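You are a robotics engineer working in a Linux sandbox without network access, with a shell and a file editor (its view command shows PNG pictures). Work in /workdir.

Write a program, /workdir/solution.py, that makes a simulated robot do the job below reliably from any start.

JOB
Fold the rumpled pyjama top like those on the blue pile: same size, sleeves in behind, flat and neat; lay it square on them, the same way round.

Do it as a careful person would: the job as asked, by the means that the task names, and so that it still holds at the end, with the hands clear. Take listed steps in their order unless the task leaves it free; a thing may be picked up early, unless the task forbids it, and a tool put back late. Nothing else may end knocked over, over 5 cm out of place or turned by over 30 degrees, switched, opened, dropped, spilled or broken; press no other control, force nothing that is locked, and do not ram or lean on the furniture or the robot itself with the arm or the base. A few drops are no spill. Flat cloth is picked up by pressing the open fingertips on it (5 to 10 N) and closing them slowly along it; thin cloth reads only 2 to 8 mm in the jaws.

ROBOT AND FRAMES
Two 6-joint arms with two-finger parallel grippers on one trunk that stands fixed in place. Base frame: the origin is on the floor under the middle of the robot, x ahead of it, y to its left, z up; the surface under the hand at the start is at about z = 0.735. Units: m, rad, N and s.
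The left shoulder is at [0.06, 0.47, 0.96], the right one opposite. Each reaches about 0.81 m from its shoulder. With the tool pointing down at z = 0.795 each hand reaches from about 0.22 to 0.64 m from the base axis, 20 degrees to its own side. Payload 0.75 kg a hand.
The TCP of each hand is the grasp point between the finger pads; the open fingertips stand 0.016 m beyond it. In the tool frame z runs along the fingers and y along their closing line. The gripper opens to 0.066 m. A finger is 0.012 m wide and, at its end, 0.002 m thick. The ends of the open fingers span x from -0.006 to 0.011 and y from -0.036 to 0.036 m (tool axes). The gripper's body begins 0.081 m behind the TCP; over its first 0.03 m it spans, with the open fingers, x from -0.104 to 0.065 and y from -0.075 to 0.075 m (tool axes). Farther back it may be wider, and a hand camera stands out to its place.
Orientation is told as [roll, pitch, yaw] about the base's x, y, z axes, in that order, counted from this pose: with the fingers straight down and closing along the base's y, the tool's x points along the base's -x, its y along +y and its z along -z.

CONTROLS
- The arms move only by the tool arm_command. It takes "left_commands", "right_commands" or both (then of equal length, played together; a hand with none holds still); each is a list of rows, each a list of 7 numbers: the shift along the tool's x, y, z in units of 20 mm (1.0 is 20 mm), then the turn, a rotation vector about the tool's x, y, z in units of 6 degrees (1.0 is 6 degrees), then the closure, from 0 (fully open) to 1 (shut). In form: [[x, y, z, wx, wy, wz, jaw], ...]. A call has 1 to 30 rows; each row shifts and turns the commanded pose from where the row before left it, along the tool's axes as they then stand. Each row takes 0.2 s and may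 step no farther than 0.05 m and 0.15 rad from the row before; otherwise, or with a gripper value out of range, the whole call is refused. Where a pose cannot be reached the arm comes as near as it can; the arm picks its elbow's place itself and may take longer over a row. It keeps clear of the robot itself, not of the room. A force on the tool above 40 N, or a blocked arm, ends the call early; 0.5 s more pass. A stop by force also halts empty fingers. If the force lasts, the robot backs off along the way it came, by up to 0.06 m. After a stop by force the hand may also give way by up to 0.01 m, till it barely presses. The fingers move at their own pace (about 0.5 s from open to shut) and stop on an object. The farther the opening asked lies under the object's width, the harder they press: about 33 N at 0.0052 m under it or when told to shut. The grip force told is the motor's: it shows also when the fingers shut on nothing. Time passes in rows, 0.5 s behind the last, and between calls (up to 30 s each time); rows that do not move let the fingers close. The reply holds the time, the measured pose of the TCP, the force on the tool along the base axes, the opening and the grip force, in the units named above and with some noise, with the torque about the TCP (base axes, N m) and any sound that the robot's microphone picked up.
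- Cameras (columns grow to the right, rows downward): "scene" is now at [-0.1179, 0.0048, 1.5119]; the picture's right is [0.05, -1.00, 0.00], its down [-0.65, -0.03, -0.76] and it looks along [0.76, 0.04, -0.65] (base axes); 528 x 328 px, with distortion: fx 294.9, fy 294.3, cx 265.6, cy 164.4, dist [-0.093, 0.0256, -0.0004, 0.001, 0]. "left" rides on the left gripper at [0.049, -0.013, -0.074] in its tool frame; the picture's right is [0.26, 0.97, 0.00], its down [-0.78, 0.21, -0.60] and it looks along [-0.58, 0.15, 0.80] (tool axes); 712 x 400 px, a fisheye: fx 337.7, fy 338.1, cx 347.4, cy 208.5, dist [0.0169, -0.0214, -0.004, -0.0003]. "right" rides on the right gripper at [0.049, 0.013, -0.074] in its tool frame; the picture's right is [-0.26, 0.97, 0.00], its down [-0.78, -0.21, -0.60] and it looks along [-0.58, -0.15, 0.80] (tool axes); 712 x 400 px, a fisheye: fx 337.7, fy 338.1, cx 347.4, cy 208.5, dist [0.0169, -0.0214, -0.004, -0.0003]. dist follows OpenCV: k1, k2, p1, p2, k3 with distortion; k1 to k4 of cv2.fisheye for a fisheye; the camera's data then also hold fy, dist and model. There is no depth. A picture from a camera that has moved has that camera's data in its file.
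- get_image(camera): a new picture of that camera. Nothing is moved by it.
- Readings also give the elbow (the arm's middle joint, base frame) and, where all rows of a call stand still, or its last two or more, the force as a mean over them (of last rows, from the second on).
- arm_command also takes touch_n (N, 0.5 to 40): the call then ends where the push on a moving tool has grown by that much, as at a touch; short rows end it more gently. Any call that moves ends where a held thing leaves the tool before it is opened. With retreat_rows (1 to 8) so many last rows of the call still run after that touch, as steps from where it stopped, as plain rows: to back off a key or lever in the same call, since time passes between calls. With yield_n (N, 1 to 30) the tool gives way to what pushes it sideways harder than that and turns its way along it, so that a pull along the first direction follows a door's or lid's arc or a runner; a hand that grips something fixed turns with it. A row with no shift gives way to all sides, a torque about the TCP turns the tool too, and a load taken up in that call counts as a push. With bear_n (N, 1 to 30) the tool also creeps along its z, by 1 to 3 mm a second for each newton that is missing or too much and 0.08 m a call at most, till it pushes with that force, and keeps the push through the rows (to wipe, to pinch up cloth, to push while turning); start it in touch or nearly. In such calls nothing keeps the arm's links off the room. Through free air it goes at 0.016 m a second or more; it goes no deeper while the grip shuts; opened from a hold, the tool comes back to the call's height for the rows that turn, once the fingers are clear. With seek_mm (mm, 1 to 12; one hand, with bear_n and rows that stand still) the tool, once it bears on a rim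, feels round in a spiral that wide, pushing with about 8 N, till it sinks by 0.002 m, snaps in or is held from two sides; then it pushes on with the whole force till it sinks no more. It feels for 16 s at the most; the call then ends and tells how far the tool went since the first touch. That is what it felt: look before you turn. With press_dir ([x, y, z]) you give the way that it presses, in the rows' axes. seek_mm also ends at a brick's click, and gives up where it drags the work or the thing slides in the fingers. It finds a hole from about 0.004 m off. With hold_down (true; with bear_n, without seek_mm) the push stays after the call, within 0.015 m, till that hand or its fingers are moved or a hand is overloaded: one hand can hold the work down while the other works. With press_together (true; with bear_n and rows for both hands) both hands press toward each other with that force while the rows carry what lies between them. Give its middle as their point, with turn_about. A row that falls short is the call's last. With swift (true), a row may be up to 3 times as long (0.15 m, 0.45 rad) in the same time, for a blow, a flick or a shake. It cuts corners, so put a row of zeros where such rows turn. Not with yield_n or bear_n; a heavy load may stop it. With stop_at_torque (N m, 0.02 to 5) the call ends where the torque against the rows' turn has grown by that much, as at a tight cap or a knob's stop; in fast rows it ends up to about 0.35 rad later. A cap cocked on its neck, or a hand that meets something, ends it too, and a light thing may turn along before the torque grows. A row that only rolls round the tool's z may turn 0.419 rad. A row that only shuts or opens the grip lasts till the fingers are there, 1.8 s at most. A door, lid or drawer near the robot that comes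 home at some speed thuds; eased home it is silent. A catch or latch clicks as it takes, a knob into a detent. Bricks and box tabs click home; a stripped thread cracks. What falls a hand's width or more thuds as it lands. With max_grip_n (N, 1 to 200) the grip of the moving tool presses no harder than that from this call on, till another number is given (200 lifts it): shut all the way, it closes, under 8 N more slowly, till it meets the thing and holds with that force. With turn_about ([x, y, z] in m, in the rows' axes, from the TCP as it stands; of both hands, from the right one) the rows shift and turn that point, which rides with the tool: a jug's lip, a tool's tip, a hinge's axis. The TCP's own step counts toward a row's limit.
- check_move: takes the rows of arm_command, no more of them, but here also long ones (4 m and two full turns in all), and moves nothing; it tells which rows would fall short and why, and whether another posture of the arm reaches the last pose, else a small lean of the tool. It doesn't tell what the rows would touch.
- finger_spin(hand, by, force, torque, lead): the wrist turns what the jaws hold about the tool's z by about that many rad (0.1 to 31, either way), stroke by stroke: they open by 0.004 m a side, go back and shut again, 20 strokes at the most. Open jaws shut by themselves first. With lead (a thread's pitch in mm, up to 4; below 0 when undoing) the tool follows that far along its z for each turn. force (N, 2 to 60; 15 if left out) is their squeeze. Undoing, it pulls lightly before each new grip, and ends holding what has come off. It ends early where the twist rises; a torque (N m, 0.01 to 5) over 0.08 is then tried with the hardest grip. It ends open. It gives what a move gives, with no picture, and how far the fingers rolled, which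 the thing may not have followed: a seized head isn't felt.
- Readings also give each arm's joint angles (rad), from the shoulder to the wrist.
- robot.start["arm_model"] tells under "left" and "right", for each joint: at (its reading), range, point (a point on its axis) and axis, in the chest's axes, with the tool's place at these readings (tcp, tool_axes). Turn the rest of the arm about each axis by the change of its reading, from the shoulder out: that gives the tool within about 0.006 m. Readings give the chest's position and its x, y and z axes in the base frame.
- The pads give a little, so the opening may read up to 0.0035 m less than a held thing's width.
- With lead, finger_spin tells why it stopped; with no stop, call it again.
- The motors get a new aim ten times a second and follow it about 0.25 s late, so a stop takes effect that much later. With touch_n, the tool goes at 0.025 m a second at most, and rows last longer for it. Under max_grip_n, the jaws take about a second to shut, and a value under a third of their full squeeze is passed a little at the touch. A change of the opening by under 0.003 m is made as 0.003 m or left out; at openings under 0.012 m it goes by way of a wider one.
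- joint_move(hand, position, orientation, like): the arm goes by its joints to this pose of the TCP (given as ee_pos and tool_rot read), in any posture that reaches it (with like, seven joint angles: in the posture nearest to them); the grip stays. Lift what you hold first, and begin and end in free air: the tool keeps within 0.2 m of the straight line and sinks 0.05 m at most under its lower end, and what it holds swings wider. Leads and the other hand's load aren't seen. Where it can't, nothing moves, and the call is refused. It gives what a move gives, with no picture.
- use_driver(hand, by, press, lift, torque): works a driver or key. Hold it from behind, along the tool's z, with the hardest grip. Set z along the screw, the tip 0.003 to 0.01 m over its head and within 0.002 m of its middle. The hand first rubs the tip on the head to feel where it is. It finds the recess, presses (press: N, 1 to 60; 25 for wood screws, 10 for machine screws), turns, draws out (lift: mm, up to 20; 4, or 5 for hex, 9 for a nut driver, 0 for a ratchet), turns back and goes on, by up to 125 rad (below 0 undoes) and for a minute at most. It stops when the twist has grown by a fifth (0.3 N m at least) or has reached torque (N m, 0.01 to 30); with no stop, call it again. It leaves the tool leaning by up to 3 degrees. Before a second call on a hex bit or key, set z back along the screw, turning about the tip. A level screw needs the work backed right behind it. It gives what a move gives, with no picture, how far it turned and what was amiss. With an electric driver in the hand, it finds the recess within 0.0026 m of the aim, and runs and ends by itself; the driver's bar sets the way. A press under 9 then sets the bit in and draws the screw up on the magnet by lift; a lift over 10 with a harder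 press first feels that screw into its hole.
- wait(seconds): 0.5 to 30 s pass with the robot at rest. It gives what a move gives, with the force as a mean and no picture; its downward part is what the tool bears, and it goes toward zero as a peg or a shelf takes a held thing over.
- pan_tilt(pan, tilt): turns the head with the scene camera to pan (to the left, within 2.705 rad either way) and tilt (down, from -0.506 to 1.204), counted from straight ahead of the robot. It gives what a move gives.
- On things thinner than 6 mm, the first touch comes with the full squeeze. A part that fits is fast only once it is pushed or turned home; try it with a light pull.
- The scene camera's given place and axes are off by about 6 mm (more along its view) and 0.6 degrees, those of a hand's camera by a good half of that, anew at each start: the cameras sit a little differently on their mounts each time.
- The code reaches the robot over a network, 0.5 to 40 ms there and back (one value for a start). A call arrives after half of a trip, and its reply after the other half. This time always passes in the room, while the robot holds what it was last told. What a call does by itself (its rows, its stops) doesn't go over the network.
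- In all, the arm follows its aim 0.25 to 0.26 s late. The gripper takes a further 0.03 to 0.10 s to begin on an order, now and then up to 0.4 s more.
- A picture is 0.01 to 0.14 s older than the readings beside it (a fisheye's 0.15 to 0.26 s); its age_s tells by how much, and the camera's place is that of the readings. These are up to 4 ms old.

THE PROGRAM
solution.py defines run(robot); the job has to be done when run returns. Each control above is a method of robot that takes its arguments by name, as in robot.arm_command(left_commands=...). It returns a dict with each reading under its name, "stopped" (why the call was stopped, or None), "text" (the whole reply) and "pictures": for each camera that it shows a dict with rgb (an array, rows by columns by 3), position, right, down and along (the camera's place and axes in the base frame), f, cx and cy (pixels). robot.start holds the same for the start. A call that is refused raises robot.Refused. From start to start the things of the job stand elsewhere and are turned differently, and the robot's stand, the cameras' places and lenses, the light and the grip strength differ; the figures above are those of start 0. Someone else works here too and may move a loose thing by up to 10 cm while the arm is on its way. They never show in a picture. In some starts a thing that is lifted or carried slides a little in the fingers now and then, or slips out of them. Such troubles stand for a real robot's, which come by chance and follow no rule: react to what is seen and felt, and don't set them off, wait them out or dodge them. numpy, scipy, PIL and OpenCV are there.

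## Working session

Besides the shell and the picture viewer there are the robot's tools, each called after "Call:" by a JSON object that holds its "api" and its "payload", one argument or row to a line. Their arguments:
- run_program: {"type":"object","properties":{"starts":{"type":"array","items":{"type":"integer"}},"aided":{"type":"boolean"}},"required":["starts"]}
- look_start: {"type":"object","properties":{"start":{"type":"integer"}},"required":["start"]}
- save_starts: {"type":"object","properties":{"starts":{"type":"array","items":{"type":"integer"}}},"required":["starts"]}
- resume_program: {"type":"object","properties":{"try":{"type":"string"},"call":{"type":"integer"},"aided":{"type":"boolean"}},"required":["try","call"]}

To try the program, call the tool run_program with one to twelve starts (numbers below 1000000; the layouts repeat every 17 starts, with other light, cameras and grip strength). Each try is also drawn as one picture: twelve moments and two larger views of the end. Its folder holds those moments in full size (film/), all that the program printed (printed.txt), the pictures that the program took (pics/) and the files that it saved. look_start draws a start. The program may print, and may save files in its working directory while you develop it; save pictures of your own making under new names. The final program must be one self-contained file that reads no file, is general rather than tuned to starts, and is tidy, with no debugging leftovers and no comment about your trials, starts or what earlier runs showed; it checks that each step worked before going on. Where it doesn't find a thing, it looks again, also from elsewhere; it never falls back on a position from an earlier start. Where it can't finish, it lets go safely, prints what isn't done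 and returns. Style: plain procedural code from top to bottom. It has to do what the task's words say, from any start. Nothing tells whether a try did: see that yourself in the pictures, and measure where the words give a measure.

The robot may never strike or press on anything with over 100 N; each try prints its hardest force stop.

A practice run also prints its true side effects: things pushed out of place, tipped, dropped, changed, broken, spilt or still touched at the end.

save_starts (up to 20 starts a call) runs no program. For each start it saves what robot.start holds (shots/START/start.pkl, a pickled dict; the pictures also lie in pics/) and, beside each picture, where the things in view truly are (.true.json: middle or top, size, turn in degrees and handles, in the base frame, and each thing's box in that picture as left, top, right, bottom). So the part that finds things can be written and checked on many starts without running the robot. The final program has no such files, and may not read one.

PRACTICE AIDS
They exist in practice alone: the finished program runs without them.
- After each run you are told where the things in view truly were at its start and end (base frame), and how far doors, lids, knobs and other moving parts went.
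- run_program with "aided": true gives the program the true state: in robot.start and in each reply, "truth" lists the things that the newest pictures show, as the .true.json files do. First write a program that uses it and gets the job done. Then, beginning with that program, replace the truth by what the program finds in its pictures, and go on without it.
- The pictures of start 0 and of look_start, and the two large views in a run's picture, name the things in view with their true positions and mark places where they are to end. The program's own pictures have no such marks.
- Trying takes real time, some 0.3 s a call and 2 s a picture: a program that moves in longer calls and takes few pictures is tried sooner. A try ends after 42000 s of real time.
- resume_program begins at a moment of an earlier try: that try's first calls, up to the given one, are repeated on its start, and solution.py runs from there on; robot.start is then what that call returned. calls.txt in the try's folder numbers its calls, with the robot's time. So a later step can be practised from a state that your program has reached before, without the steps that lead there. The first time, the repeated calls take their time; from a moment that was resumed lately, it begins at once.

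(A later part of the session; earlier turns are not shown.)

```bash
cd /workdir/dev; cat p2_zfit.py p3_air.py
```

```text
# ---------------------------------------------------------------- the shape of the top

LENGTH, BODY, FOLD_LINE = 0.42, 0.155, 0.09       # BODY and FOLD_LINE are counted from the middle
COLLAR_RIGHT = -np.pi / 2
NEAR, FAR = -1, 1       # the sides of a top whose collar points to the right
PRINT_SPOT = (0.0, -0.152)
# One half of the outline, as (to the left, toward the collar) from the nape, with the name of the stretch before it.
OPEN_SHAPE = [((0.0, 0.0), ""), ((0.03, 0.002), "neck"), ((0.05, 0.012), "neck"), ((0.065, 0.0), "neck"),
              ((0.145, -0.036), "shoulder"), ((0.245, -0.098), "sleeve"), ((0.193, -0.178), "sleeve"),
              ((BODY, -0.165), "sleeve"), ((BODY, -LENGTH), "side"), ((0.0, -LENGTH), "hem")]
STRIP_SHAPE = OPEN_SHAPE[:4] + [((FOLD_LINE, -0.014), "shoulder"), ((FOLD_LINE, -LENGTH), "side"), ((0.0, -LENGTH), "hem")]


def on_top(fit, points):
    """Table positions of points given as (to the left, toward the collar) from the nape."""
    axes = np.stack([direction(fit["angle"] + np.pi / 2), direction(fit["angle"])])
    return fit["nape"] + (np.asarray(points) * fit["scale"]) @ axes


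def in_top(fit, points):
    along, across = box_coordinates(fit["nape"], fit["angle"], points)
    return np.stack([across, along], axis=-1) / fit["scale"]


def lookup(layer, points):
    cells = (np.asarray(points) - MAP_XY[0, 0]) / CELL
    return ndimage.map_coordinates(np.asarray(layer, float), np.moveaxis(cells, -1, 0), order=1, mode="nearest")


def depth_in(mask):
    """The distance from the outline: above 0 inside, below 0 outside."""
    return CELL * ndimage.gaussian_filter(ndimage.distance_transform_edt(mask) - ndimage.distance_transform_edt(~mask), 1)


def half_shape(side, folded):
    return STRIP_SHAPE if side in folded else OPEN_SHAPE


def outline_samples(folded):
    """Points along the outline of a top with these sides folded in, their outward normals and their (name, side)."""
    points, normals, names = [], [], []
    for side in (1, -1):
        shape = half_shape(side, folded)
        for (start, _), (end, name) in zip(shape, shape[1:]):
            edge = np.subtract(end, start)
            count = int(np.ceil(np.linalg.norm(edge) / 0.008))
            for share in (np.arange(count) + 0.5) / count:
                points.append((start + share * edge) * [side, 1])
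                normals.append(unit([-edge[1], edge[0]]) * [side, 1])
                names.append((name, side))
    return np.array(points), np.array(normals), names


def rough_fits(mask, folded, angles):
    """The best place of the shape for each angle, as (score, angle, nape)."""
    polygon = [(side * a, b + 0.2) for side in (1, -1) for (a, b), _ in half_shape(side, folded)[::side]]
    image, step = mask[::2, ::2].astype(np.float32), 2 * CELL
    for angle in angles:
        corners = on_top({"nape": 0.0, "angle": angle, "scale": 1.0}, polygon) / step + 75
        inside = cv2.fillPoly(np.zeros((151, 151), np.uint8), [np.round(corners[:, ::-1]).astype(np.int32)], 1)
        depth = ndimage.distance_transform_edt(inside) - ndimage.distance_transform_edt(1 - inside)
        kernel = np.clip(depth / 2, -1, 1) * np.clip(2 - np.abs(depth) / 3, 0, 1) + 0.3 * inside
        score = cv2.filter2D(image, -1, kernel.astype(np.float32), borderType=cv2.BORDER_CONSTANT)
        row, column = np.unravel_index(score.argmax(), score.shape)
        yield score.max(), angle, MAP_XY[2 * row, 2 * column] + 0.2 * direction(angle)


def fit_top(mask, folded=(), near_angle=None):
    """Where the top lies, and for each (name, side) how much of that stretch of its outline shows."""
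    angles = np.radians(np.arange(0, 360, 5)) if near_angle is None else near_angle + np.radians(np.arange(-30, 31, 5))
    depth = depth_in(mask)
    points, normals, names = outline_samples(folded)

    def as_fit(values):
        return {"nape": values[:2], "angle": values[2], "scale": 1 + [0.02, 0.06] * np.tanh(values[3:])}

    def showing(values, tolerance):
        inner, rim, outer = (lookup(depth, on_top(as_fit(values), points + way * normals)) for way in (-0.008, 0, 0.008))
        return (np.abs(rim) < tolerance) & (inner - outer > 0.009)

    fits = []
    for _, angle, nape in sorted(rough_fits(mask, folded, angles), key=lambda fit: -fit[0])[:6]:
        values = np.array([*nape, angle, 0.0, 0.0])
        for tolerance in (0.02, 0.012, 0.008):
            rim = points[showing(values, tolerance)]
            values = optimize.least_squares(
                lambda v: np.hstack([lookup(depth, on_top(as_fit(v), rim)) / 0.004, 2 * v[3:]]),
                values, loss="soft_l1", x_scale=[0.01, 0.01, 0.05, 1, 1], max_nfev=15).x
        shown = showing(values, np.array([0.022 if name == "side" else 0.013 for name, _ in names]))
        parts = {part: np.mean([seen for seen, name in zip(shown, names) if name == part]) for part in set(names)}
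        fits.append(dict(as_fit(values), score=showing(values, 0.008).mean(), shows=parts, folded=folded))
    return max(fits, key=lambda fit: fit["score"])


def tip_of(mask, way, radius=0.035):
    """The cloth's farthest point in a direction, and the middle of the cloth around that point."""
    cloth = MAP_XY[mask]
    tip = cloth[np.argmax(cloth @ way)]
    return tip, cloth[np.linalg.norm(cloth - tip, axis=1) < radius].mean(axis=0)


def face_up(view, fit):
    near = np.linalg.norm(in_top(fit, MAP_XY[view["print"]]) - PRINT_SPOT, axis=1) < 0.05
    return near.sum() * CELL ** 2 > 0.0004


# ---------------------------------------------------------------- shaking out the heap

REACHING = tilted(1.25)


def hang_pose(hand, z):
    return np.array([0.4, 0.05 if hand == "left" else -0.1, z]), tilted(1.4)


def ready_pose(hand, z):
    return np.array([0.38, SIDE[hand] * 0.16, z]), tilted(1.1), 0.0


def grab(hand, spot, z):
    """Shut the fingers on loose cloth with their tips at this height and lift it a little; True if they hold it."""
    point = at(spot, z + FINGERTIP[2])
    angles = within_reach(hand, point + 0.05 * UP, tilted(0.0))[1]
    follow({hand: (point + 0.13 * UP, angles)}, {hand: (point + 0.03 * UP, angles)}, {hand: (point, angles)})
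    set_jaws([hand], 0.35, 0.7, 1.0)
    rise([hand], 0.15)
    if not holding(hand):
        set_jaws([hand], 0.0)
    return holding(hand)


def pick_heap():
    """Take a shallow hold in the middle of whatever lies there; the hand that has it, or None."""
    for height in (0.027, 0.01, 0.001):
        view = survey(0.006 + height)
        if view is None:
            continue
        depth = ndimage.distance_transform_edt(view["mask"])
        spot = MAP_XY[np.unravel_index(depth.argmax(), depth.shape)]
        hand = "left" if np.linalg.norm(spot - SHOULDER["left"][:2]) < 0.7 or spot[1] > 0 else "right"
        if grab(hand, spot, TABLE_Z + height):
            return hand
    return None


def before_pile(pic, points, margin):
    """Which points the camera sees with the pile behind them."""
    eye, pile = pic["position"], state["pile"]
    behind = eye[:2] + (points - eye)[..., :2] * (eye[2] - PILE_TOP) / np.maximum(eye[2] - points[..., 2:], 0.001)
    return beyond_folded_top(*box_coordinates(pile["centre"], pile["angle"], behind)) < margin


def lowest_in_scene(holder):
    """Roughly where the lower end of what hangs from the hand is; None if nothing shows."""
    turn_head(0.0, 0.52)
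    pic = picture("scene")
    drop, aside = np.meshgrid(np.arange(0, 0.66, 0.002), np.arange(-0.14, 0.14, 0.002), indexing="ij")
    grid = measured(holder)[0] + np.dstack([np.zeros(drop.shape), aside, -drop])
    blue = ndimage.binary_closing(sample(pic, cloth_pixels(pic), grid) > 0.5, iterations=4)
    labels, _ = ndimage.label(blue & ~before_pile(pic, grid, 0.06))
    upper = labels[20:80]
    if not upper.any():
        return None
    cloth = labels == np.bincount(upper[upper > 0]).argmax()
    last = np.flatnonzero(cloth.any(axis=1))[-1]
    return at(grid[last - 3:last + 1][cloth[last - 3:last + 1]].mean(axis=0), grid[last, 0, 2])


def lowest_from_hand(hand, tip, back, under, width, height):
    """Point the fingers at the tip, or so far under it; the camera's place, and the lowest cloth in a window there."""
    point = tip
    for _ in range(3):
        point = tip - under * UP - back * tool_axes(hand, *within_reach(hand, point, REACHING))[:, 2]
    follow({hand: (at(point, max(point[2], 0.86)), REACHING, 0.0)}, rest=1)
    pic = picture(hand)
    up, across = np.meshgrid(np.arange(-height, height, 0.001), np.arange(-width, width, 0.001), indexing="ij")
    grid = tip + up[..., None] * UP + across[..., None] * np.cross(UP, unit((tip - pic["position"]) * [1, 1, 0]))
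    red, green, light = hues(pic)
    red, green = red - state["cast"][hand][0], green - state["cast"][hand][1]
    blue = ndimage.binary_opening((red > 0.42) & (green > 0.36 * red) & (light > 11), np.ones((5, 5)))
    labels, _ = ndimage.label((sample(pic, blue, grid) > 0.5) & ~before_pile(pic, grid, 0.13))
    cloth = (np.bincount(labels.ravel()) > 60)[labels] & (labels > 0)
    if not cloth.any():
        return pic["position"], None
    first = np.argmax(cloth.any(axis=1))
    low = cloth & (up < up[first, 0] + 0.012)
    labels, _ = ndimage.label(low)
    end = grid[labels == labels[first].max()]
    return pic["position"], at(end.mean(axis=0), grid[first, 0, 2])


def find_lowest(holder):
    """The lowest tip of what hangs from the holder, as the free hand sees it from above, from below and from close by."""
    hand, tip = OTHER[holder], lowest_in_scene(holder)
    if tip is None or not holding(holder):
        return None
    for _ in range(4):
        upper, seen = lowest_from_hand(hand, tip, 0.13, -0.005, 0.13, 0.1)
        level, tip = tip[2], tip + 0.1 * UP if seen is None else seen
        if abs(tip[2] - level) < 0.025:
            break
    else:
        return None
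    lower, seen = lowest_from_hand(hand, tip, 0.1, 0.06, 0.035, 0.055)
    if seen is not None:
        share = np.linalg.lstsq(np.column_stack([tip - upper, lower - seen]), lower - upper, rcond=None)[0][0]
        tip = upper + np.clip(share, 0.6, 1.55) * (tip - upper)
    seen = lowest_from_hand(hand, tip, 0.05, 0.01, 0.025, 0.03)[1]
    return tip if seen is None else seen


def hands_apart():
    return np.linalg.norm(measured("left")[0] - measured("right")[0])


def take_lowest(holder):
    """With the free hand, take the lowest tip of what hangs from the holder; the length between them, or None."""
    hand = OTHER[holder]
    for depth, beyond in ((0.024, -0.006), (0.03, -0.02), (0.036, 0.006)):
        state["reading"] = state["robot"].wait(seconds=1.0)
        tip = find_lowest(holder)
        if tip is None:
            return None
        grip = tip + depth * UP + beyond * measured(hand)[1][:, 2]
        take_bearings([hand])
        follow({hand: (grip - (depth + 0.016) * UP, REACHING)}, {hand: (grip, REACHING)}, step=0.03)
        settle([hand])
        set_jaws([hand], 1.0)
        if holding(hand):
            return hands_apart()
        follow({hand: (grip - 0.05 * UP, REACHING, 0.0)}, {hand: ready_pose(hand, grip[2] - 0.03)})
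    return None


def abreast(x, y, z, gap, tilt):
    """Both hands side by side, gap apart."""
    return {hand: (np.array([x, y + SIDE[hand] * gap / 2, z]), tilted(tilt)) for hand in HANDS}


def hand_over(giver, length):
    """Let go with one hand, so that the cloth swings down clear of the other and then hangs from it."""
    taker = OTHER[giver]
    follow(abreast(0.43, 0.0, 1.3, 0.85 * length, 1.3))
    set_jaws([giver], 0.0)
    follow({giver: (place(giver) + [-0.04, SIDE[giver] * 0.08, 0.0], angles_of(giver))},
           {giver: ready_pose(giver, 1.08), taker: hang_pose(taker, 1.5)})
    return taker


def sleeve_hand():
    """Which hand has a sleeve, if the top hangs flat between that sleeve and the opposite corner of the hem."""
    turn_head(0.0, 0.52)
    pic = picture("scene")
    held = {hand: measured(hand)[0] for hand in HANDS}
    middle = (held["left"] + held["right"]) / 2
    drop, y = MAP_XY[..., 0] - 0.3, MAP_XY[..., 1]
    plane = np.dstack([np.full(y.shape, middle[0] + 0.02), y, middle[2] - drop])
    mask = ndimage.binary_fill_holes(sample(pic, cloth_pixels(pic), plane) > 0.5)
    fit = fit_top(largest(mask & (drop < 0.38) & (y < held["left"][1]) & (y > held["right"][1])))
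    note('hanging', fit['score'], fit['nape'], np.degrees(fit['angle']))
    hand = "left" if fit["nape"][1] > middle[1] else "right"
    return hand if fit["score"] > 0.27 and abs(wrap(fit["angle"] - SIDE[hand] * np.pi / 4)) < 0.3 else None


def let_go(hands=HANDS, back=0.0):
    """Open the hands, draw the fingers back along their length and rise."""
    set_jaws(hands, 0.5)
    if back:
        follow({hand: (place(hand) - back * measured(hand)[1][:, 2], angles_of(hand)) for hand in hands}, step=0.025)
    rise(hands, 0.09 - back)


def lay_diagonally(gap):
    """Draw the stretched top onto the table toward the robot, with the hem to the left and the sleeve to the right."""
    right, left = state["lane"]
    sleeve = np.array([max(state["edge"] - 0.04, CHEST_FRONT), right + 0.01])
    slant = np.arcsin(np.clip((left - 0.02 - sleeve[1]) / gap, 0.7, 0.86))
    ends = {"left": sleeve + gap * direction(slant), "right": sleeve}
    follow(*[{hand: (at(end + way * direction(slant - np.pi / 2), TABLE_Z + height), tilted(tilt)) for hand, end in ends.items()}
             for way, height, tilt in ((0.32, 0.35, 1.1), (0.05, 0.075, 0.35), (0.0, 0.045, 0.0))])
    let_go()


def put_down():
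    """Lower whatever the hands hold onto the free part of the table and let go."""
    holders = [hand for hand in HANDS if holding(hand)]
    if holders:
        poses = abreast(state["edge"] + 0.17, np.mean(state["lane"]), TABLE_Z + 0.1,
                        min(hands_apart(), 0.3) * (len(holders) - 1), 0.5)
        follow({hand: (at(pose[0], max(place(hand)[2], 1.1)), tilted(0.9)) if hand in holders else parked(hand)
                for hand, pose in poses.items()}, {hand: poses[hand] for hand in holders})
        set_jaws(holders, 0.0)
        rise(holders, 0.12)


def spread(holder):
    """Hang the top from its lowest tips in turn till it is held across its diagonal; True if it was then laid out."""
    follow({holder: hang_pose(holder, 1.4), OTHER[holder]: ready_pose(OTHER[holder], 1.12)})
    for takes_left in range(3, -1, -1):
        length = take_lowest(holder)
        if length is None:
            break
        if length > 0.36:
            follow(abreast(0.5, -0.04, 1.22, min(length + 0.06, 0.495), 1.2), rest=2)
            if not all(holding(hand) for hand in HANDS):
                break
            sleeve = sleeve_hand() if hands_apart() > 0.425 else None
            if sleeve == "left":        # the wrong way round: leave the hem on top for the left hand to find
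                hand_over("left", length)
                break
            if sleeve == "right" or takes_left < 2:
                lay_diagonally(hands_apart() + 0.012)
                return True
        holder = hand_over(holder, length)
    put_down()
    return False
```

```bash
cd /workdir/dev; cat p4_pinch.py p5_fold.py
```

```text
# ---------------------------------------------------------------- pinching cloth off the table

WIGGLE = 0.0012         # a row that only shuts the grip would wait for the fingers
PRESS_DRIFT = 0.003     # the soft arm gives way outward when it presses
APART = 0.12            # the lean that makes room for two hands close together
TWO_LAYERS, BOTH_HALVES = 0.0022, 0.0048    # the least that these read in the jaws, pinched into a ridge


def tip_pose(hand, spot, height, yaw, lean):
    """The pose that puts the fingertips at this height over the spot, leaning more than asked if it has to."""
    tips, lean = at(spot, TABLE_Z + height), np.array(lean, float)
    point = tips + FINGERTIP[2] * UP
    while (unit(lean) @ direction(arm_heading(hand, tips)) > 0.65 and np.linalg.norm(lean) < 0.75 + 2 * height
           and posture(hand, point, *leaning(hand, tips, yaw, lean)[:2])[0] > WRIST_REACH):
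        lean += 0.02 * unit(lean)
    angles = within_reach(hand, point, leaning(hand, tips, yaw, lean))[1]
    return tips - tool_axes(hand, tips, angles) @ FINGERTIP, angles


def plan_grip(hand, spot, closing, opening, leeway, facing=None, dip=0.0):
    """The most upright grip that closes along a heading, the fingertip on that side lower by the angle `dip`; or None."""
    point, radial = at(spot, TABLE_Z + 0.035), arm_heading(hand, spot)
    facing, least = (radial, 0.0) if facing is None else (facing, APART)
    grips = []
    for miss in np.linspace(-leeway, leeway, 11):
        yaw, out = facing + wrap(2 * (closing + np.pi / 2 - facing)) / 2 + miss, direction(closing + miss)
        for pitch in np.arange(least, 0.75, 0.02) * np.sign(np.cos(yaw - radial)):
            lean = pitch * direction(yaw) - dip * out
            if posture(hand, point, *leaning(hand, point, yaw, lean)[:2])[0] < WRIST_REACH - 0.008:
                grips.append({"spot": np.array(spot), "yaw": yaw, "lean": lean, "out": out, "dip": dip,
                              "opening": opening, "cost": pitch ** 2 + miss ** 2})
                break
    return min(grips, key=lambda grip: grip["cost"], default=None)


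def plan_edge_grip(hand, inner, out, opening, leeway, facing=None, dip=0.0):
    """A grip with one fingertip on the inner spot and the other beyond the cloth's edge, toward the heading `out`."""
    grip = plan_grip(hand, inner + opening / 2 * direction(out), out, opening, leeway, facing, dip)
    return grip and dict(grip, spot=inner + opening / 2 * grip["out"], inner=inner)


def grip_pose(hand, grip, height, shift=0.0):
    return tip_pose(hand, grip["spot"] + shift, height, grip["yaw"], grip["lean"])


def find_again(pic, view, spot, expected=(0.0, 0.0), span=35):
    """How far from its place in the view a picture shows the cloth around a spot (within span mm of the expected)."""
    wide = np.stack(np.meshgrid(*[np.arange(-85 - span, 86 + span) * 0.001] * 2, indexing="ij"), axis=-1)
    near = wide[span:-span, span:-span]
    points = np.dstack([spot + expected + near, np.full(near.shape[:2], view["z"])])
    blue = sample(pic, blueness(pic), points)
    usable = (sample(pic, lit_pixels(pic), points) > 0.9) & (points[..., 0] > state["edge"] + 0.01)
    usable &= lookup(ndimage.binary_dilation(view["hidden"], iterations=8), points[..., :2]) < 0.5
    seen = usable * ((blue > 0.6) * 1.0 - (blue < 0.25)) * np.exp(-(near ** 2).sum(axis=-1) / 0.08 ** 2)
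    known = np.clip(lookup(depth_in(view["mask"]), spot + wide) / 0.004, -1, 1)
    shifts = wide[85:-85, 85:-85]
    score = cv2.matchTemplate(known.astype(np.float32), seen.astype(np.float32), cv2.TM_CCORR)
    score -= 300 * ((shifts / (0.001 * span)) ** 2).sum(axis=-1)
    best = np.unravel_index(score.argmax(), score.shape)
    return expected - shifts[best] if score[best] > 0.75 * np.abs(seen).sum() else None


def hover(grips, view):
    """Bring the hands over their spots and correct these with the hands' own cameras; False if the cloth has moved."""
    follow({hand: (*grip_pose(hand, grip, 0.13), closure(grip["opening"])) for hand, grip in grips.items()},
           {hand: grip_pose(hand, grip, 0.045) for hand, grip in grips.items()}, rest=1)
    for hand, grip in grips.items():
        grip["offset"] = find_again(picture(hand), view, grip["spot"])
        if grip["offset"] is None:
            return False
        add_sighting(view["pic"], at(grip["spot"], view["z"]), at(grip["spot"] + grip["offset"], view["z"]))
        grip["spot"] = grip["spot"] + grip["offset"]
    take_bearings(grips)
    return True


def closing_pose(hand, grip, z, share):
    """The pose with this share of the opening left. To scoop, the inner fingertip stays and the outer one runs along the table."""
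    scoop, half = grip.get("scoop", 0.0), grip["opening"] / 2
    dip = grip["dip"] + scoop * (1 - share)
    shift = -PRESS_DRIFT * direction(arm_heading(hand, grip["spot"])) - (scoop > 0) * (1 - share) * half * grip["out"]
    height = z - TABLE_Z - half * (grip["dip"] - share * dip)
    return tip_pose(hand, grip["spot"] + shift, height, grip["yaw"], grip["lean"] - (dip - grip["dip"]) * grip["out"])


def press_and_close(grips, z):
    """Set the open fingertips down on cloth at height z, press and close them slowly."""
    follow(*[{hand: (*closing_pose(hand, grip, z + height, 1.0), closure(grip["opening"])) for hand, grip in grips.items()}
             for height in (0.028, -0.001)], step=0.016)
    steps = 9 if any("scoop" in grip for grip in grips.values()) else 6
    paths = {hand: [] for hand in grips}
    for row, share in enumerate([1.0] * 4 + [*np.linspace(1, 0.3 * 6 / steps, steps), 0.0]):
        for hand, grip in grips.items():
            point, angles = closing_pose(hand, grip, z - 0.001, share)
            paths[hand].append((point + WIGGLE * measured(hand)[1][:, 0] * (share < 1 and row % 2), angles, closure(share * grip["opening"])))
    down = unit(sum(-measured(hand)[1][2] for hand in grips))
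    if not play(paths, bear_n=7.0, press_dir=[float(v) for v in down]):
        set_jaws(grips, 1.0)


def pinch(grips, view, wanted=TWO_LAYERS, needed=0.0006):
    """Pinch the cloth, once more where less than wanted is caught; let go and rise if it is still less than needed."""
    if None not in grips.values() and hover(grips, view):
        press_and_close(grips, view["z"])
        lacking = {hand: grip for hand, grip in grips.items() if not holding(hand, wanted)}
        if lacking:
            follow({hand: (place(hand) + 0.003 * UP, angles_of(hand), closure(0.015)) for hand in lacking})
            press_and_close(lacking, view["z"])
        if all(holding(hand, needed) for hand in grips):
            for hand, grip in grips.items():
                grip["spot"] = (measured(hand)[0] + measured(hand)[1] @ FINGERTIP)[:2]
            return True
    let_go(grips)
    return False


def pick_far_tip():
    """With the right hand take the far tip of a top that lies spread, which is mostly a sleeve; that hand, or None."""
    view = survey()
    if view is None:
        return None
    tip, inner = tip_of(view["mask"], direction(-0.35))
    grip = plan_edge_grip("right", tip + 0.032 * unit(inner - tip), heading(tip - inner), 0.042, 1.5)
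    if not pinch({"right": grip}, view, wanted=0.0006):
        return None
    rise(["right"], 0.15)
    return "right"


def wipe_off(ways, length):
    """Open the leading finger away from the held ends and draw the other over them, which lays them out; then rise."""
    def pose(hand, ahead, up, opening):
        point, angles = within_reach(hand, place(hand) + at(ahead * ways[hand], up), angles_of(hand))
        slope = abs(tool_axes(hand, point, angles)[2, 1])
        return point + slope * (opening - 0.02) / 2 * UP, angles, closure(opening)
    follow(*[{hand: pose(hand, *step) for hand in ways}
             for step in ((0.002, 0.0, 0.02), (0.004, 0.0, 0.022), (0.026, 0.002, 0.05), (length, 0.012, 0.05))], step=0.014)
    rise(ways, 0.08)


# ---------------------------------------------------------------- folding

HEM_SHORT = 0.022       # of the nape, where the hem is laid
HEM_INSET, SHOULDER_INSET = 0.026, 0.042
RIDGE = 0.009           # a fold comes to lie so much farther in than it was pinched
SIDE_INSET = 0.022
STRIP_WIDTH = {"left": 0.184, "right": 0.19}      # at the hem, which is to lie hidden, and at the sleeves
OPENING = 0.05


def inside_corner(mask, start, end, aside, from_end, from_side):
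    """The spot that lies so far within the cloth's outline toward the headings `end` and `aside`."""
    spot = start + (way_out(mask, start, aside) - from_side) * direction(aside)
    return spot + (way_out(mask, spot, end) - from_end) * direction(end)


def fold_line_grips(view, fit):
    """Grips at both ends of the far fold line; where the hem is not spread, its far corner serves for that end."""
    mask, across, closed = view["mask"], fit["angle"] + np.pi / 2, FAR in fit["folded"]
    grips = {"right": plan_grip("right", on_top(fit, (FOLD_LINE + RIDGE - 0.02 * closed, -SHOULDER_INSET)), across, OPENING, 1.5)}
    if closed or fit["shows"]["hem", FAR] > 0.6:
        spot = inside_corner(mask, on_top(fit, (0.05, 0.04 - LENGTH)), fit["angle"] + np.pi, across, HEM_INSET,
                             0.011 if closed else BODY - FOLD_LINE - RIDGE / 2)
        grips["left"] = plan_grip("left", spot, across, OPENING, 1.5)
    else:
        corner = on_top(fit, (BODY, -LENGTH))
        tip, inner = tip_of(mask & (np.linalg.norm(MAP_XY - corner, axis=-1) < 0.09), unit(corner - fit["nape"]), 0.05)
        grips["left"] = plan_edge_grip("left", tip + 0.032 * unit(inner - tip), heading(tip - inner), 0.042, 1.5)
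    return grips


def crosswise_hold(grips):
    """A function for the poses that stretch a pinched line across the free part of the table."""
    gap = np.linalg.norm(grips["left"]["spot"] - grips["right"]["spot"]) + 0.016
    hem_y = max(min(state["lane"][1] - 0.036, 0.14), state["lane"][0] + 0.048 + gap)
    front, ys = max(state["edge"] - 0.017, CHEST_FRONT), {"left": hem_y, "right": hem_y - gap}
    course = heading(grips["left"]["spot"] - grips["right"]["spot"]) - np.pi / 2
    yaws = {hand: grip["yaw"] - course for hand, grip in grips.items()}

    def hold(way, height, pitch):
        return {hand: tip_pose(hand, (front + way, ys[hand]), height, yaws[hand], (pitch, 0.0)) for hand in HANDS}
    return hold


def turn_over(view, fit):
    """Lift the top by one fold line and draw it onto the table: it lies turned over, with that side folded onto it."""
    grips = fold_line_grips(view, fit)
    if not pinch(grips, view):
        return False
    hold = crosswise_hold(grips)
    follow({hand: grip_pose(hand, grip, 0.1) for hand, grip in grips.items()}, hold(0.27, 0.46, 0.9), rest=2)
    if not all(holding(hand) for hand in HANDS):
        put_down()
        return True
    note_view()
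    follow(hold(0.42, 0.37, 1.1), hold(0.33, 0.25, 0.9), hold(0.095, 0.045, 0.42), hold(0.045, 0.018, 0.3))
    let_go()
    return True


def fold_side(view, fit):
    """Fold the open side over the back, by its sleeve and its corner of the hem."""
    mask, out = view["mask"], fit["angle"] + np.pi / 2
    outward = direction(out)
    hem = inside_corner(mask, on_top(fit, (0.1, 0.03 - LENGTH)), fit["angle"] + np.pi, out, 0.02, 0.038)
    sleeve = on_top(fit, (0.18, -0.116))
    sleeve += (way_out(mask, sleeve, out) - 0.032) * outward
    grips = {"left": plan_edge_grip("left", hem, out, OPENING, 0.6), "right": plan_edge_grip("right", sleeve, out - 0.25, OPENING, 0.6)}
    radius = {hand: way_out(mask, spot, out + np.pi) - STRIP_WIDTH[hand] + 0.002 * SIDE[hand]
              for hand, spot in zip(HANDS, (hem, sleeve))}
    note('radius', radius)
    if not pinch(grips, view):
        return False

    def over(share, rise, height, lean):
        return {hand: tip_pose(hand, grip["spot"] - share * (2 * radius[hand] + 0.02) * outward, rise * (radius[hand] + 0.025) + height,
                               grip["yaw"] - 2 * lean * wrap(heading(grip["out"]) - out), (1 - lean) * grip["lean"] + 0.5 * lean * outward)
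                for hand, grip in grips.items()}
    follow(over(0.05, 0.45, 0.035, 0.0), over(0.45, 0.7, 0.03, 0.4), over(0.8, 0.3, 0.025, 0.9), over(1.0, 0.0, 0.02, 1.0), step=0.025)
    settle(HANDS)
    note_view(HANDS)
    let_go(back=0.05)
    return True


def fold_hem_over(view, fit):
    """Lift the hem by its corners, which draws the collar within reach, and lay it on the shoulders."""
    mask, along, end = view["mask"], direction(fit["angle"]), fit["angle"] + np.pi
    middle, grips, depths = on_top(fit, (0.0, 0.04 - LENGTH)), {}, {"left": 0.038, "right": 0.029}
    for hand, slant, from_side in (("left", 0.0, SIDE_INSET), ("right", 0.78, 0.036)):
        inner = inside_corner(mask, middle, end, end - SIDE[hand] * np.pi / 2, depths[hand], from_side)
        grips[hand] = plan_edge_grip(hand, inner, end + slant, OPENING, 0.5, dip=0.1)
    if not pinch(grips, view):
        return False

    def hold(spots, way, height, share):
        poses, lean = {}, {"left": 0.25, "right": 0.65 - 0.3 * share}       # the lean keeps the hands apart
        for hand, grip in grips.items():
            spot = spots[hand] + way * along
            yaw = grip["yaw"] - 2 * share * wrap(heading(grip["out"]) - end)
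            poses[hand] = tip_pose(hand, spot, height, yaw, (1 - share) * grip["lean"] + share * lean[hand] * direction(arm_heading(hand, spot)))
        return poses
    starts = {hand: grip["inner"] + grip["offset"] for hand, grip in grips.items()}
    follow(hold(starts, -0.02, 0.1, 0.2), hold(starts, -0.06, 0.215, 0.4), hold(starts, 0.07, 0.14, 0.6), step=0.035, rest=1)
    drawn = find_again(dict(view["pic"], rgb=picture("scene")["rgb"]), view, fit["nape"] - 0.02 * along, -0.145 * along, 70)
    if drawn is None:
        drawn = -0.145 * along
    hem_middle = in_top(fit, middle + (way_out(mask, middle, end - np.pi / 2) - way_out(mask, middle, end + np.pi / 2)) / 2 * direction(end - np.pi / 2))[0]
    offset = np.mean([grip["offset"] for grip in grips.values()], axis=0)
    goals = {hand: on_top(fit, (in_top(fit, grip["inner"])[0] - hem_middle + 0.006 * SIDE[hand], -HEM_SHORT - depths[hand])) + drawn + offset
             for hand, grip in grips.items()}
    note('drawn', drawn, goals)
    take_bearings(HANDS)
    follow(hold(goals, -0.03, 0.09, 0.9), hold(goals, 0.003, 0.05, 1.0), hold(goals, 0.003, 0.027, 1.0), step=0.03)
    settle(HANDS)
    note_view(HANDS)
    wipe_off({"left": along, "right": direction(fit["angle"] - 0.5)}, 0.066)
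    return True
```

```bash
cd /workdir/dev; cat p6_pile.py p8_begin.py; echo ------; cat xt.py xv.py hooks.py xr.py x14.py; cat ev.sh
```

```text
# ---------------------------------------------------------------- onto the pile

SCOOP_DEPTH = 0.063     # how much of the open end the fingers gather
PRINT_BACK = 0.05       # from the middle of a folded top to its print


def find_packet(mask, near_angle):
    """The rectangle around the folded top: its middle, its heading, its size and how well the top fills it."""
    cloth = MAP_XY[mask]
    boxes = []
    for angle in near_angle + np.radians(np.arange(-40, 41)):
        ends = np.percentile(np.stack(box_coordinates(0.0, angle, cloth)), [1, 99], axis=1)
        size = (ends[1] - ends[0]) / 0.98
        middle = ends.mean(axis=0) @ np.stack([direction(angle), direction(angle + np.pi / 2)])
        boxes.append({"centre": middle, "angle": angle, "size": size, "fill": len(cloth) * CELL ** 2 / size.prod()})
    return max(boxes, key=lambda box: box["fill"])


def print_centre(pic, box, z):
    """The middle of the pale print on a folded top that lies at height z; None if it doesn't show."""
    near = box["centre"] - PRINT_BACK * direction(box["angle"])
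    grid = np.stack(np.meshgrid(*[np.arange(-100, 101) * 0.001] * 2, indexing="ij"), axis=-1)
    points = np.dstack([near + grid, np.full(grid.shape[:2], z)])
    blue, light = sample(pic, blueness(pic), points), sample(pic, hues(pic)[2], points)
    if (blue > 0.7).mean() < 0.2:
        return None
    pale = (blue < 0.6) & (light > 1.15 * np.median(light[blue > 0.7]))
    labels, _ = ndimage.label(pale)
    pale &= ~np.isin(labels, np.hstack([labels[0], labels[-1], labels[:, 0], labels[:, -1]]))
    if pale.sum() < 700:
        return None
    corners = cv2.minAreaRect(np.argwhere(largest(ndimage.binary_closing(pale, iterations=4))).astype(np.float32))
    return near + (np.array(corners[0]) - 100) * 0.001


def still_there(box, z):
    """Whether a folded top still lies where it was seen, as far as the arm leaves it in view."""
    pic = picture("scene")
    along, across = box_coordinates(box["centre"], box["angle"])
    rim = (np.abs(beyond_folded_top(along, across) + 0.027) < 0.007) & (np.hypot(along + PRINT_BACK, across) > 0.065)
    rim &= sample(pic, lit_pixels(pic), map_points(z)) > 0.9
    bare = sample(pic, blueness(pic), map_points(z))[rim] < 0.25
    note('bare', bare.sum(), len(bare))
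    return bare.sum() <= 0.12 * len(bare)


def out_of_place(box, goal, distance, angle):
    return np.linalg.norm(box["centre"] - goal["centre"]) > distance or abs(wrap(box["angle"] - goal["angle"])) > angle


def slide(hand, box, top, goal):
    """Press the open fingertips on the middle of a flat thing and move it over the table; False if it has gone."""
    spot, turn = box["centre"], wrap(goal["angle"] - box["angle"])
    way = goal["centre"] - spot + 0.016 * unit(goal["centre"] - spot)       # the hand and the thing lag behind
    turn += 0.1 * np.tanh(turn / 0.1)
    yaw = (arm_heading(hand, spot) + arm_heading(hand, spot + way) - turn) / 2

    def pose(share, height):
        return (*tip_pose(hand, spot + share * way, top - TABLE_Z + height, yaw + share * turn, (0.0, 0.0)), 0.0)
    follow({hand: pose(0.0, 0.1)}, {hand: pose(0.0, 0.012)})
    found = still_there(box, top)
    if found:
        count = int(max(np.linalg.norm(way) / 0.02, abs(turn) / 0.09)) + 1
        shares = np.append(np.zeros(5), np.linspace(0, 1, min(count + 1, 25)))
        play({hand: [pose(share, 0.012) for share in shares]}, bear_n=14.0)
    rise([hand], 0.11)
    return found


def slide_pile(goal):
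    moved = slide("left", state["pile"], pile_top(), goal)
    if moved:
        state["home"] = state["home"] or state["pile"]
        state["pile"] = goal
    return moved


def return_pile():
    """Slide the pile back to where it stood; True if it is seen there."""
    for _ in range(4):
        park()
        seen = locate_pile(table_picture())
        if not state["home"] or not out_of_place(state["pile"], state["home"], 0.03, 0.3):
            state["home"] = None
            return seen
        slide_pile(state["home"])
    park()
    return False


def lift_packet(view, packet):
    """Scoop up both corners of the folded top's open end and lift it clear; the grips, or None."""
    end, grips = packet["angle"], {}
    for hand in HANDS:
        aside = end - SIDE[hand] * np.pi / 2
        inner = packet["centre"] + (packet["size"][0] / 2 - SCOOP_DEPTH) * direction(end)
        inner += (way_out(view["mask"], inner, aside) - SIDE_INSET) * direction(aside)
        grip = plan_edge_grip(hand, inner, end, FULL_OPENING, 0.3, SIDE[hand] * np.pi / 2, dip=0.2)
        grips[hand] = grip and dict(grip, scoop=0.25)
    if not pinch(grips, view, BOTH_HALVES, BOTH_HALVES):
        return None
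    note_view(HANDS)
    way_back = [{hand: state["aim"][hand] for hand in HANDS}]
    for way, height in ((0.015, 0.07), (0.06, packet["size"][0] - SCOOP_DEPTH + 0.07)):
        way_back.insert(0, {hand: grip_pose(hand, grip, height, -way * direction(end)) for hand, grip in grips.items()})
        follow(way_back[0], step=0.035)
        if not all(holding(hand, BOTH_HALVES) for hand in HANDS) or height < 0.1 and not still_there(state["pile"], PILE_TOP):
            follow(*way_back[1:], step=0.03)
            wipe_off({hand: direction(end) for hand in HANDS}, 0.066)
            return None
    return grips


def lay_on_pile(packet, grips):
    """Lower the hanging packet's fold onto the pile's and draw the rest over it, front up; again if it lies askew."""
    pile, hanging = state["pile"], packet["size"][0] - SCOOP_DEPTH
    pivot = pile["centre"] + (SEEN_SIZE[0] / 2 - 0.005 - SCOOP_DEPTH) * direction(pile["angle"])

    def over_pile(angle, way, height):
        poses = {}
        for hand, grip in grips.items():
            across = box_coordinates(packet["centre"], packet["angle"], grip["inner"])[1] - 0.003 * SIDE[hand]
            spot = pivot + grip["offset"] + way * direction(angle) - across * direction(angle + np.pi / 2)
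            poses[hand] = tip_pose(hand, spot, PILE_TOP - TABLE_Z + height, grip["yaw"] + wrap(angle - packet["angle"] - np.pi),
                                   0.03 * direction(arm_heading(hand, spot)) + APART * direction(angle - SIDE[hand] * np.pi / 2))
        return poses
    angle, arc = pile["angle"], [(0.005 - hanging, hanging + 0.005), (-0.13, 0.145), (-0.035, 0.05)]
    for attempt in range(3):
        follow(*[over_pile(angle, *step) for step in arc[::-1] if attempt],
               over_pile(angle, 0.01 - hanging, hanging + 0.05), step=0.03, rest=2)
        if not all(holding(hand) for hand in HANDS):
            put_down()
            return False
        settle(HANDS)
        note_view()
        follow(*[over_pile(angle, *step) for step in arc], over_pile(angle, -0.006, 0.022), step=0.025)
        settle(HANDS)
        over = np.maximum(outline_of(picture("scene"), pile, PILE_TOP + 0.02) - state["bare"], 0)
        askew = over[1, 4:].mean() - over[3, :3].mean()
        note('over', askew, str(np.round(over * 1000).astype(int).tolist()))
        if abs(askew) < 0.01:
            break
        angle += np.clip(askew / 0.2, -0.15, 0.15)
    wipe_off({hand: direction(angle) for hand in HANDS}, 0.085)
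    return True


def lies_square():
    """Whether the top on the pile shows its print over the pile's own, and nothing of it sticks out."""
    park()
    pic, pile = table_picture(), state["pile"]
    spot = print_centre(pic, pile, pile_top())
    over = outline_of(pic, pile, pile_top()) - state["bare"]
    stray = cloth_map(pic, pile_top())[0] & ~pile_shadow(pic, pile, pile_top(), 0.018)
    stray = ndimage.binary_opening(stray, np.ones((3, 3))).sum() * CELL ** 2
    note('square', spot is not None and np.array(box_coordinates(state["print"], pile["angle"], spot)), stray, str(np.round(over * 1000).astype(int).tolist()))
    inspect()
    if spot is None or (np.abs(box_coordinates(state["print"], pile["angle"], spot)) > [0.022, 0.035]).any():
        return False
    return stray < 0.0003 and over.max() < 0.022 and (over[1] + over[3, ::-1]).max() < 0.028


def take_off_pile():
    """Lift a badly laid top off the pile and put it down beside it."""
    hand = "right" if state["home"] else "left"
    for height in (0.007, 0.001):
        if grab(hand, state["pile"]["centre"], PILE_TOP + height):
            follow({hand: (at(place(hand), 1.25), tilted(1.0))})
            put_down()
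            state["stacked"] = False
            return True
    return False


# ---------------------------------------------------------------- the job

def begin(robot):
    state.clear()
    state.update(robot=robot, reading=robot.start, cast={}, aim={}, jaw={hand: 0.0 for hand in HANDS},
                 ways={hand: np.zeros(2) for hand in HANDS}, mount=np.zeros(6), sightings=[], pile=None, home=None, stacked=False)
    for hand in HANDS:
        aim_as_measured(hand)
    for camera, pic in robot.start["pictures"].items():
        learn_table_colour(dict(pic, camera=camera))


def widths_along(view, fit):
    spots = on_top(fit, [(0.0, -way) for way in (0.05, 0.13, 0.21, 0.3, 0.39)])
    return np.array([sum(way_out(view["mask"], spot, fit["angle"] + side * np.pi / 2) for side in (NEAR, FAR)) for spot in spots])


def is_neat_strip(view, fit):
    widths = widths_along(view, fit)
    note('widths', widths)
    return fit["score"] > 0.66 and widths[:3].min() > 0.16 and widths.min() > 0.145 and widths.max() < 0.2


def fold():
    """Turn the spread top till it lies face down with one side folded in, fold in the other side and then the hem.

    Returns the heading of its collar, or None."""
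    folded = ()
    for _ in range(11):
        view = survey()
        if view is None:
            return None
        fit = fit_top(view["mask"], folded, COLLAR_RIGHT + 0.3 * (not folded))
        tell(fit)
        shows = fit["shows"]
        if FAR in folded:
            if is_neat_strip(view, fit):
                if fold_hem_over(view, fit):
                    return fit["angle"]
                continue
            if fit["score"] < 0.35:
                return None
        elif shows["shoulder", FAR] < 0.6 or shows["sleeve", FAR] < 0.55:
            return None
        elif folded and fit["score"] > 0.72 and fit["scale"][1] > 0.955 and min(shows.values()) > 0.55 and not face_up(view, fit):
            folded = (NEAR, FAR) if fold_side(view, fit) else folded
            continue
        folded = (NEAR,) if turn_over(view, fit) else folded
    return None


def stack(angle):
    """Bring the folded top and the pile side by side, where both hands reach them, and lay the one on the other."""
    for _ in range(8):
        view = survey(0.014)
        if view is None:
            return False
        packet = find_packet(view["mask"], angle)
        if packet["fill"] < 0.88 or (np.abs(packet["size"] - [0.224, 0.18]) > 0.02).any():
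            return False
        angle = packet["angle"]
        beside = {"centre": np.array([state["edge"] + 0.18, -0.135]), "angle": np.pi + 0.05}
        close = {"centre": np.array([state["edge"] + 0.145, 0.11]), "angle": 0.0}
        if out_of_place(packet, beside, 0.035, 0.25):
            if slide("right", packet, TABLE_Z + 0.01, beside):
                angle = beside["angle"]
        elif out_of_place(state["pile"], close, 0.035, 0.25):
            slide_pile(close)
        else:
            state["print"] = print_centre(view["pic"], state["pile"], PILE_TOP)
            state["bare"] = outline_of(view["pic"], state["pile"], PILE_TOP)
            grips = state["print"] is not None and lift_packet(view, packet)
            if grips:
                state["stacked"] = lay_on_pile(packet, grips)
                return state["stacked"]
    return False


def run(robot):
    begin(robot)
    done = spread_out = False
    for attempt in range(V['attempts']):
        if state["stacked"] and not take_off_pile():
            break
        if state["home"]:
            return_pile()
        holder = spread_out and pick_far_tip() or pick_heap()
        spread_out = bool(holder) and spread(holder)
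        angle = fold() if spread_out else None
        if angle is not None:
            spread_out, done = False, stack(angle) and lies_square()
        if done or state['reading']['t'] > V['time']:
            break
    back = return_pile()
    if not done:
        print("Not done: the top does not lie neatly folded on the pile.")
    if not back:
        print("Not done: the pile is not seen back in its place.")
------


TRACE = ['pick_heap', 'lowest_from_hand', 'find_lowest', 'take_lowest', 'sleeve_hand', 'spread', 'pick_far_tip', 'lift_packet', 'find_again', 'pinch', 'find_packet', 'turn_over', 'fold_side', 'fold_hem_over', 'lay_on_pile', 'slide', 'return_pile']
def note_view(hands=()):
    picture('scene')
    for h in hands: picture(h)
def tell(fit):
    note('fit', f"{fit['score']:.2f}", fit['nape'], round(np.degrees(fit['angle'])), fit['scale'], ' '.join(f'{k[0][:3]}{k[1]}:{v:.1f}' for k, v in sorted(fit['shows'].items())), 'lane', np.array(state['lane']), 'mount', state['mount'])
import os as _os
def ticket(variants):
    for k in range(100):
        try:
            _os.mkdir(f'/tmp/tickets/{k}'); break
        except FileExistsError: pass
        except Exception as e:
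            print('ticket', e); k = 0; break
    print('variant', k, variants[k % len(variants)])
    return variants[k % len(variants)]
def inspect():
    c = state['pile']['centre']
    p = at(c - 0.13 * direction(arm_heading('left', c)), 0.99)
    follow({'left': (p, tilted(0.0), 0.0)}, rest=1); picture('left')
    park()
V = dict(attempts=6, time=300)


# ======== dev hooks
import time as _time, pickle as _pickle
_LOG = open('log.txt', 'w')
_T0 = _time.time()
np.set_printoptions(precision=3, suppress=True, linewidth=220)
def note(*a):
    print(f"{state['reading']['t']:6.1f} {_time.time()-_T0:5.0f}", *a, file=_LOG, flush=True)
def _short(v):
    if isinstance(v, np.ndarray): return str(v) if v.size < 10 else f'<{v.shape}>'
    if isinstance(v, dict): return '<pic>' if 'rgb' in v else '{' + ', '.join(f'{k}:{_short(x)}' for k, x in v.items()) + '}'
    if isinstance(v, (list, tuple)): return '(' + ', '.join(_short(x) for x in v[:8]) + ')'
    if isinstance(v, (float, np.floating)): return f'{v:.3f}'
    return str(v)
def _trace(name):
    f = globals()[name]
    def g(*a, **k):
        r = f(*a, **k)
        note('<', name, _short(a)[:150], '->', _short(r)[:400])
        return r
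    globals()[name] = g
class _Spy:
    def __init__(self, robot): self.robot, self.start, self.Refused, self.n = robot, robot.start, robot.Refused, 0
    def __getattr__(self, name):
        def call(**k):
            r = getattr(self.robot, name)(**k); self.n += 1
            if name == 'get_image':
                T = [t for t in r.get('truth', []) if 'rumpled py' in t['name']]
                if T: state['truth'] = T[0]
                P = [t for t in r.get('truth', []) if t['name'].startswith('folded py')]
                if P: state['true_pile'] = P
                import glob, os
                last = sorted(glob.glob('pics/*' + k['camera'] + '.png'))[-1:]
                note(f'  #{self.n} pic', [os.path.basename(x)[:-4] for x in last], *([T[0].get('own_corners'), T[0].get('neck'), T[0].get('lies_open')] if T else []), *(['pile'] + [(*t['centre'], t['yaw'] + 90) for t in P] if k['camera'] == 'scene' else []))
            elif name == 'arm_command':
                s = ''
                for h in HANDS:
                    if h + '_commands' in k:
                        p = np.array(r[h + '_ee_pos'])
                        s += f" {h[0]}{p} e{np.round((p - state['aim'][h][0]) * 1000)} F{np.round(r[h + '_contact_force'])} w{r[h + '_width'] * 1000:.1f} q4={r[h + '_joint angles'][4]:.1f}"
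                extra = [l for l in r['text'].split('\n') if not l.startswith(('left_', 'right_', 'chest', 'head', 't:', 'left joints', 'right joints', 'stops so'))]
                state['reading'] = r
                note(f'  #{self.n}', len(next(v for q, v in k.items() if 'commands' in q)), s, *(['!!'] + extra if extra else []))
            return r
        return call
_run = run
def run(robot):
    for n in TRACE: _trace(n)
    try:
        _run(_Spy(robot))
    except Exception:
        import traceback
        note(traceback.format_exc()); print('EXC', traceback.format_exc().splitlines()[-1][:150])
    finally:
        _pickle.dump({k: v for k, v in state.items() if k != 'robot'}, open('state.pkl', 'wb'))


def resume(robot, src=None, jaws=(0.0, 0.0)):
    state.clear()
    try:
        state.update(_pickle.load(open(f'/workdir/runs/{src}/state.pkl', 'rb')))
    except Exception as e:
        print('no state', e)
        state.update(cast={}, edge=0.25)
    state.update(robot=robot, reading=robot.start, aim={}, ways={h: np.zeros(2) for h in HANDS}, jaw=dict(zip(HANDS, jaws)))
    state.setdefault('home', None); state.setdefault('stacked', False)
    state.pop('head', None)
    for hand in HANDS:
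        aim_as_measured(hand)
    if not state['cast']:
        for c in ('scene',) + HANDS: learn_table_colour(picture(c))
def corners():
    table_picture()
    return np.array(state['truth']['own_corners'])[:, :2]
def away(hands=HANDS):
    follow({h: (place(h) + 0.1 * UP, angles_of(h)) for h in hands}, {h: (np.array([0.36, SIDE[h] * 0.36, 1.02]), tilted(0.2), 0.0) for h in hands})
def carry(goals, height):
    """fingertips to the spots at that height, keeping the tool's yaw"""
    leg = {}
    for h, spot in goals.items():
        closing = heading(tool_axes(h, *state['aim'][h])[:, 1])
        ang = pinch_angles(h, spot, closing, angles_of(h)[2])
        if ang is None: ang = angles_of(h)
        leg[h] = (over(h, spot, ang, height), ang)
    return leg


def run(robot):
    resume(robot, V['src'])
    state.update(stacked=False, home=None, pile=dict(centre=np.array([0.384, 0.092]), angle=0.0))
    if not stack(np.pi): return
    note('OK', lies_square())
#!/bin/bash
# ev.sh RUN [START...] : events only
r=$(printf %03d $1); shift; ds="$@"; [ -z "$ds" ] && ds=$(ls -d /workdir/runs/${r}_start* | sed 's/.*start//')
for s in $ds; do echo "== $s"; grep -E "< (take_lowest|sleeve_hand|spread|pinch|find_packet|turn_over|fold_|lay_on|slide|return_pile)| fit |ready|over |pick_far|lift_pa|widths|square|hanging|!!|Trace|Error|bare|drawn" /workdir/runs/${r}_start$s/log.txt | sed -E 's/^ *([0-9]+)\.[0-9] +[0-9]+/\1/; s/< (\w+) .*-> /\1=/; s/ lane.*//; s/ (hem|nec|sho|sid|sle)-?1:1.0//g; s/#[0-9]+ [0-9]+ .*!!/!!/; s/\[ */[/g; s/  */ /g; s/True/T/g; s/False/F/g; s/np.float64//g; s/take_lowest/tl/; s/\{left.*//' | grep -v -E "pinch=T|(turn_over|fold_side|fold_hem_over|slide|lay_on_pile|spread)=T|sleeve_hand" | cut -c1-${W:-130} | tr '\n' '|'; echo; done
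```

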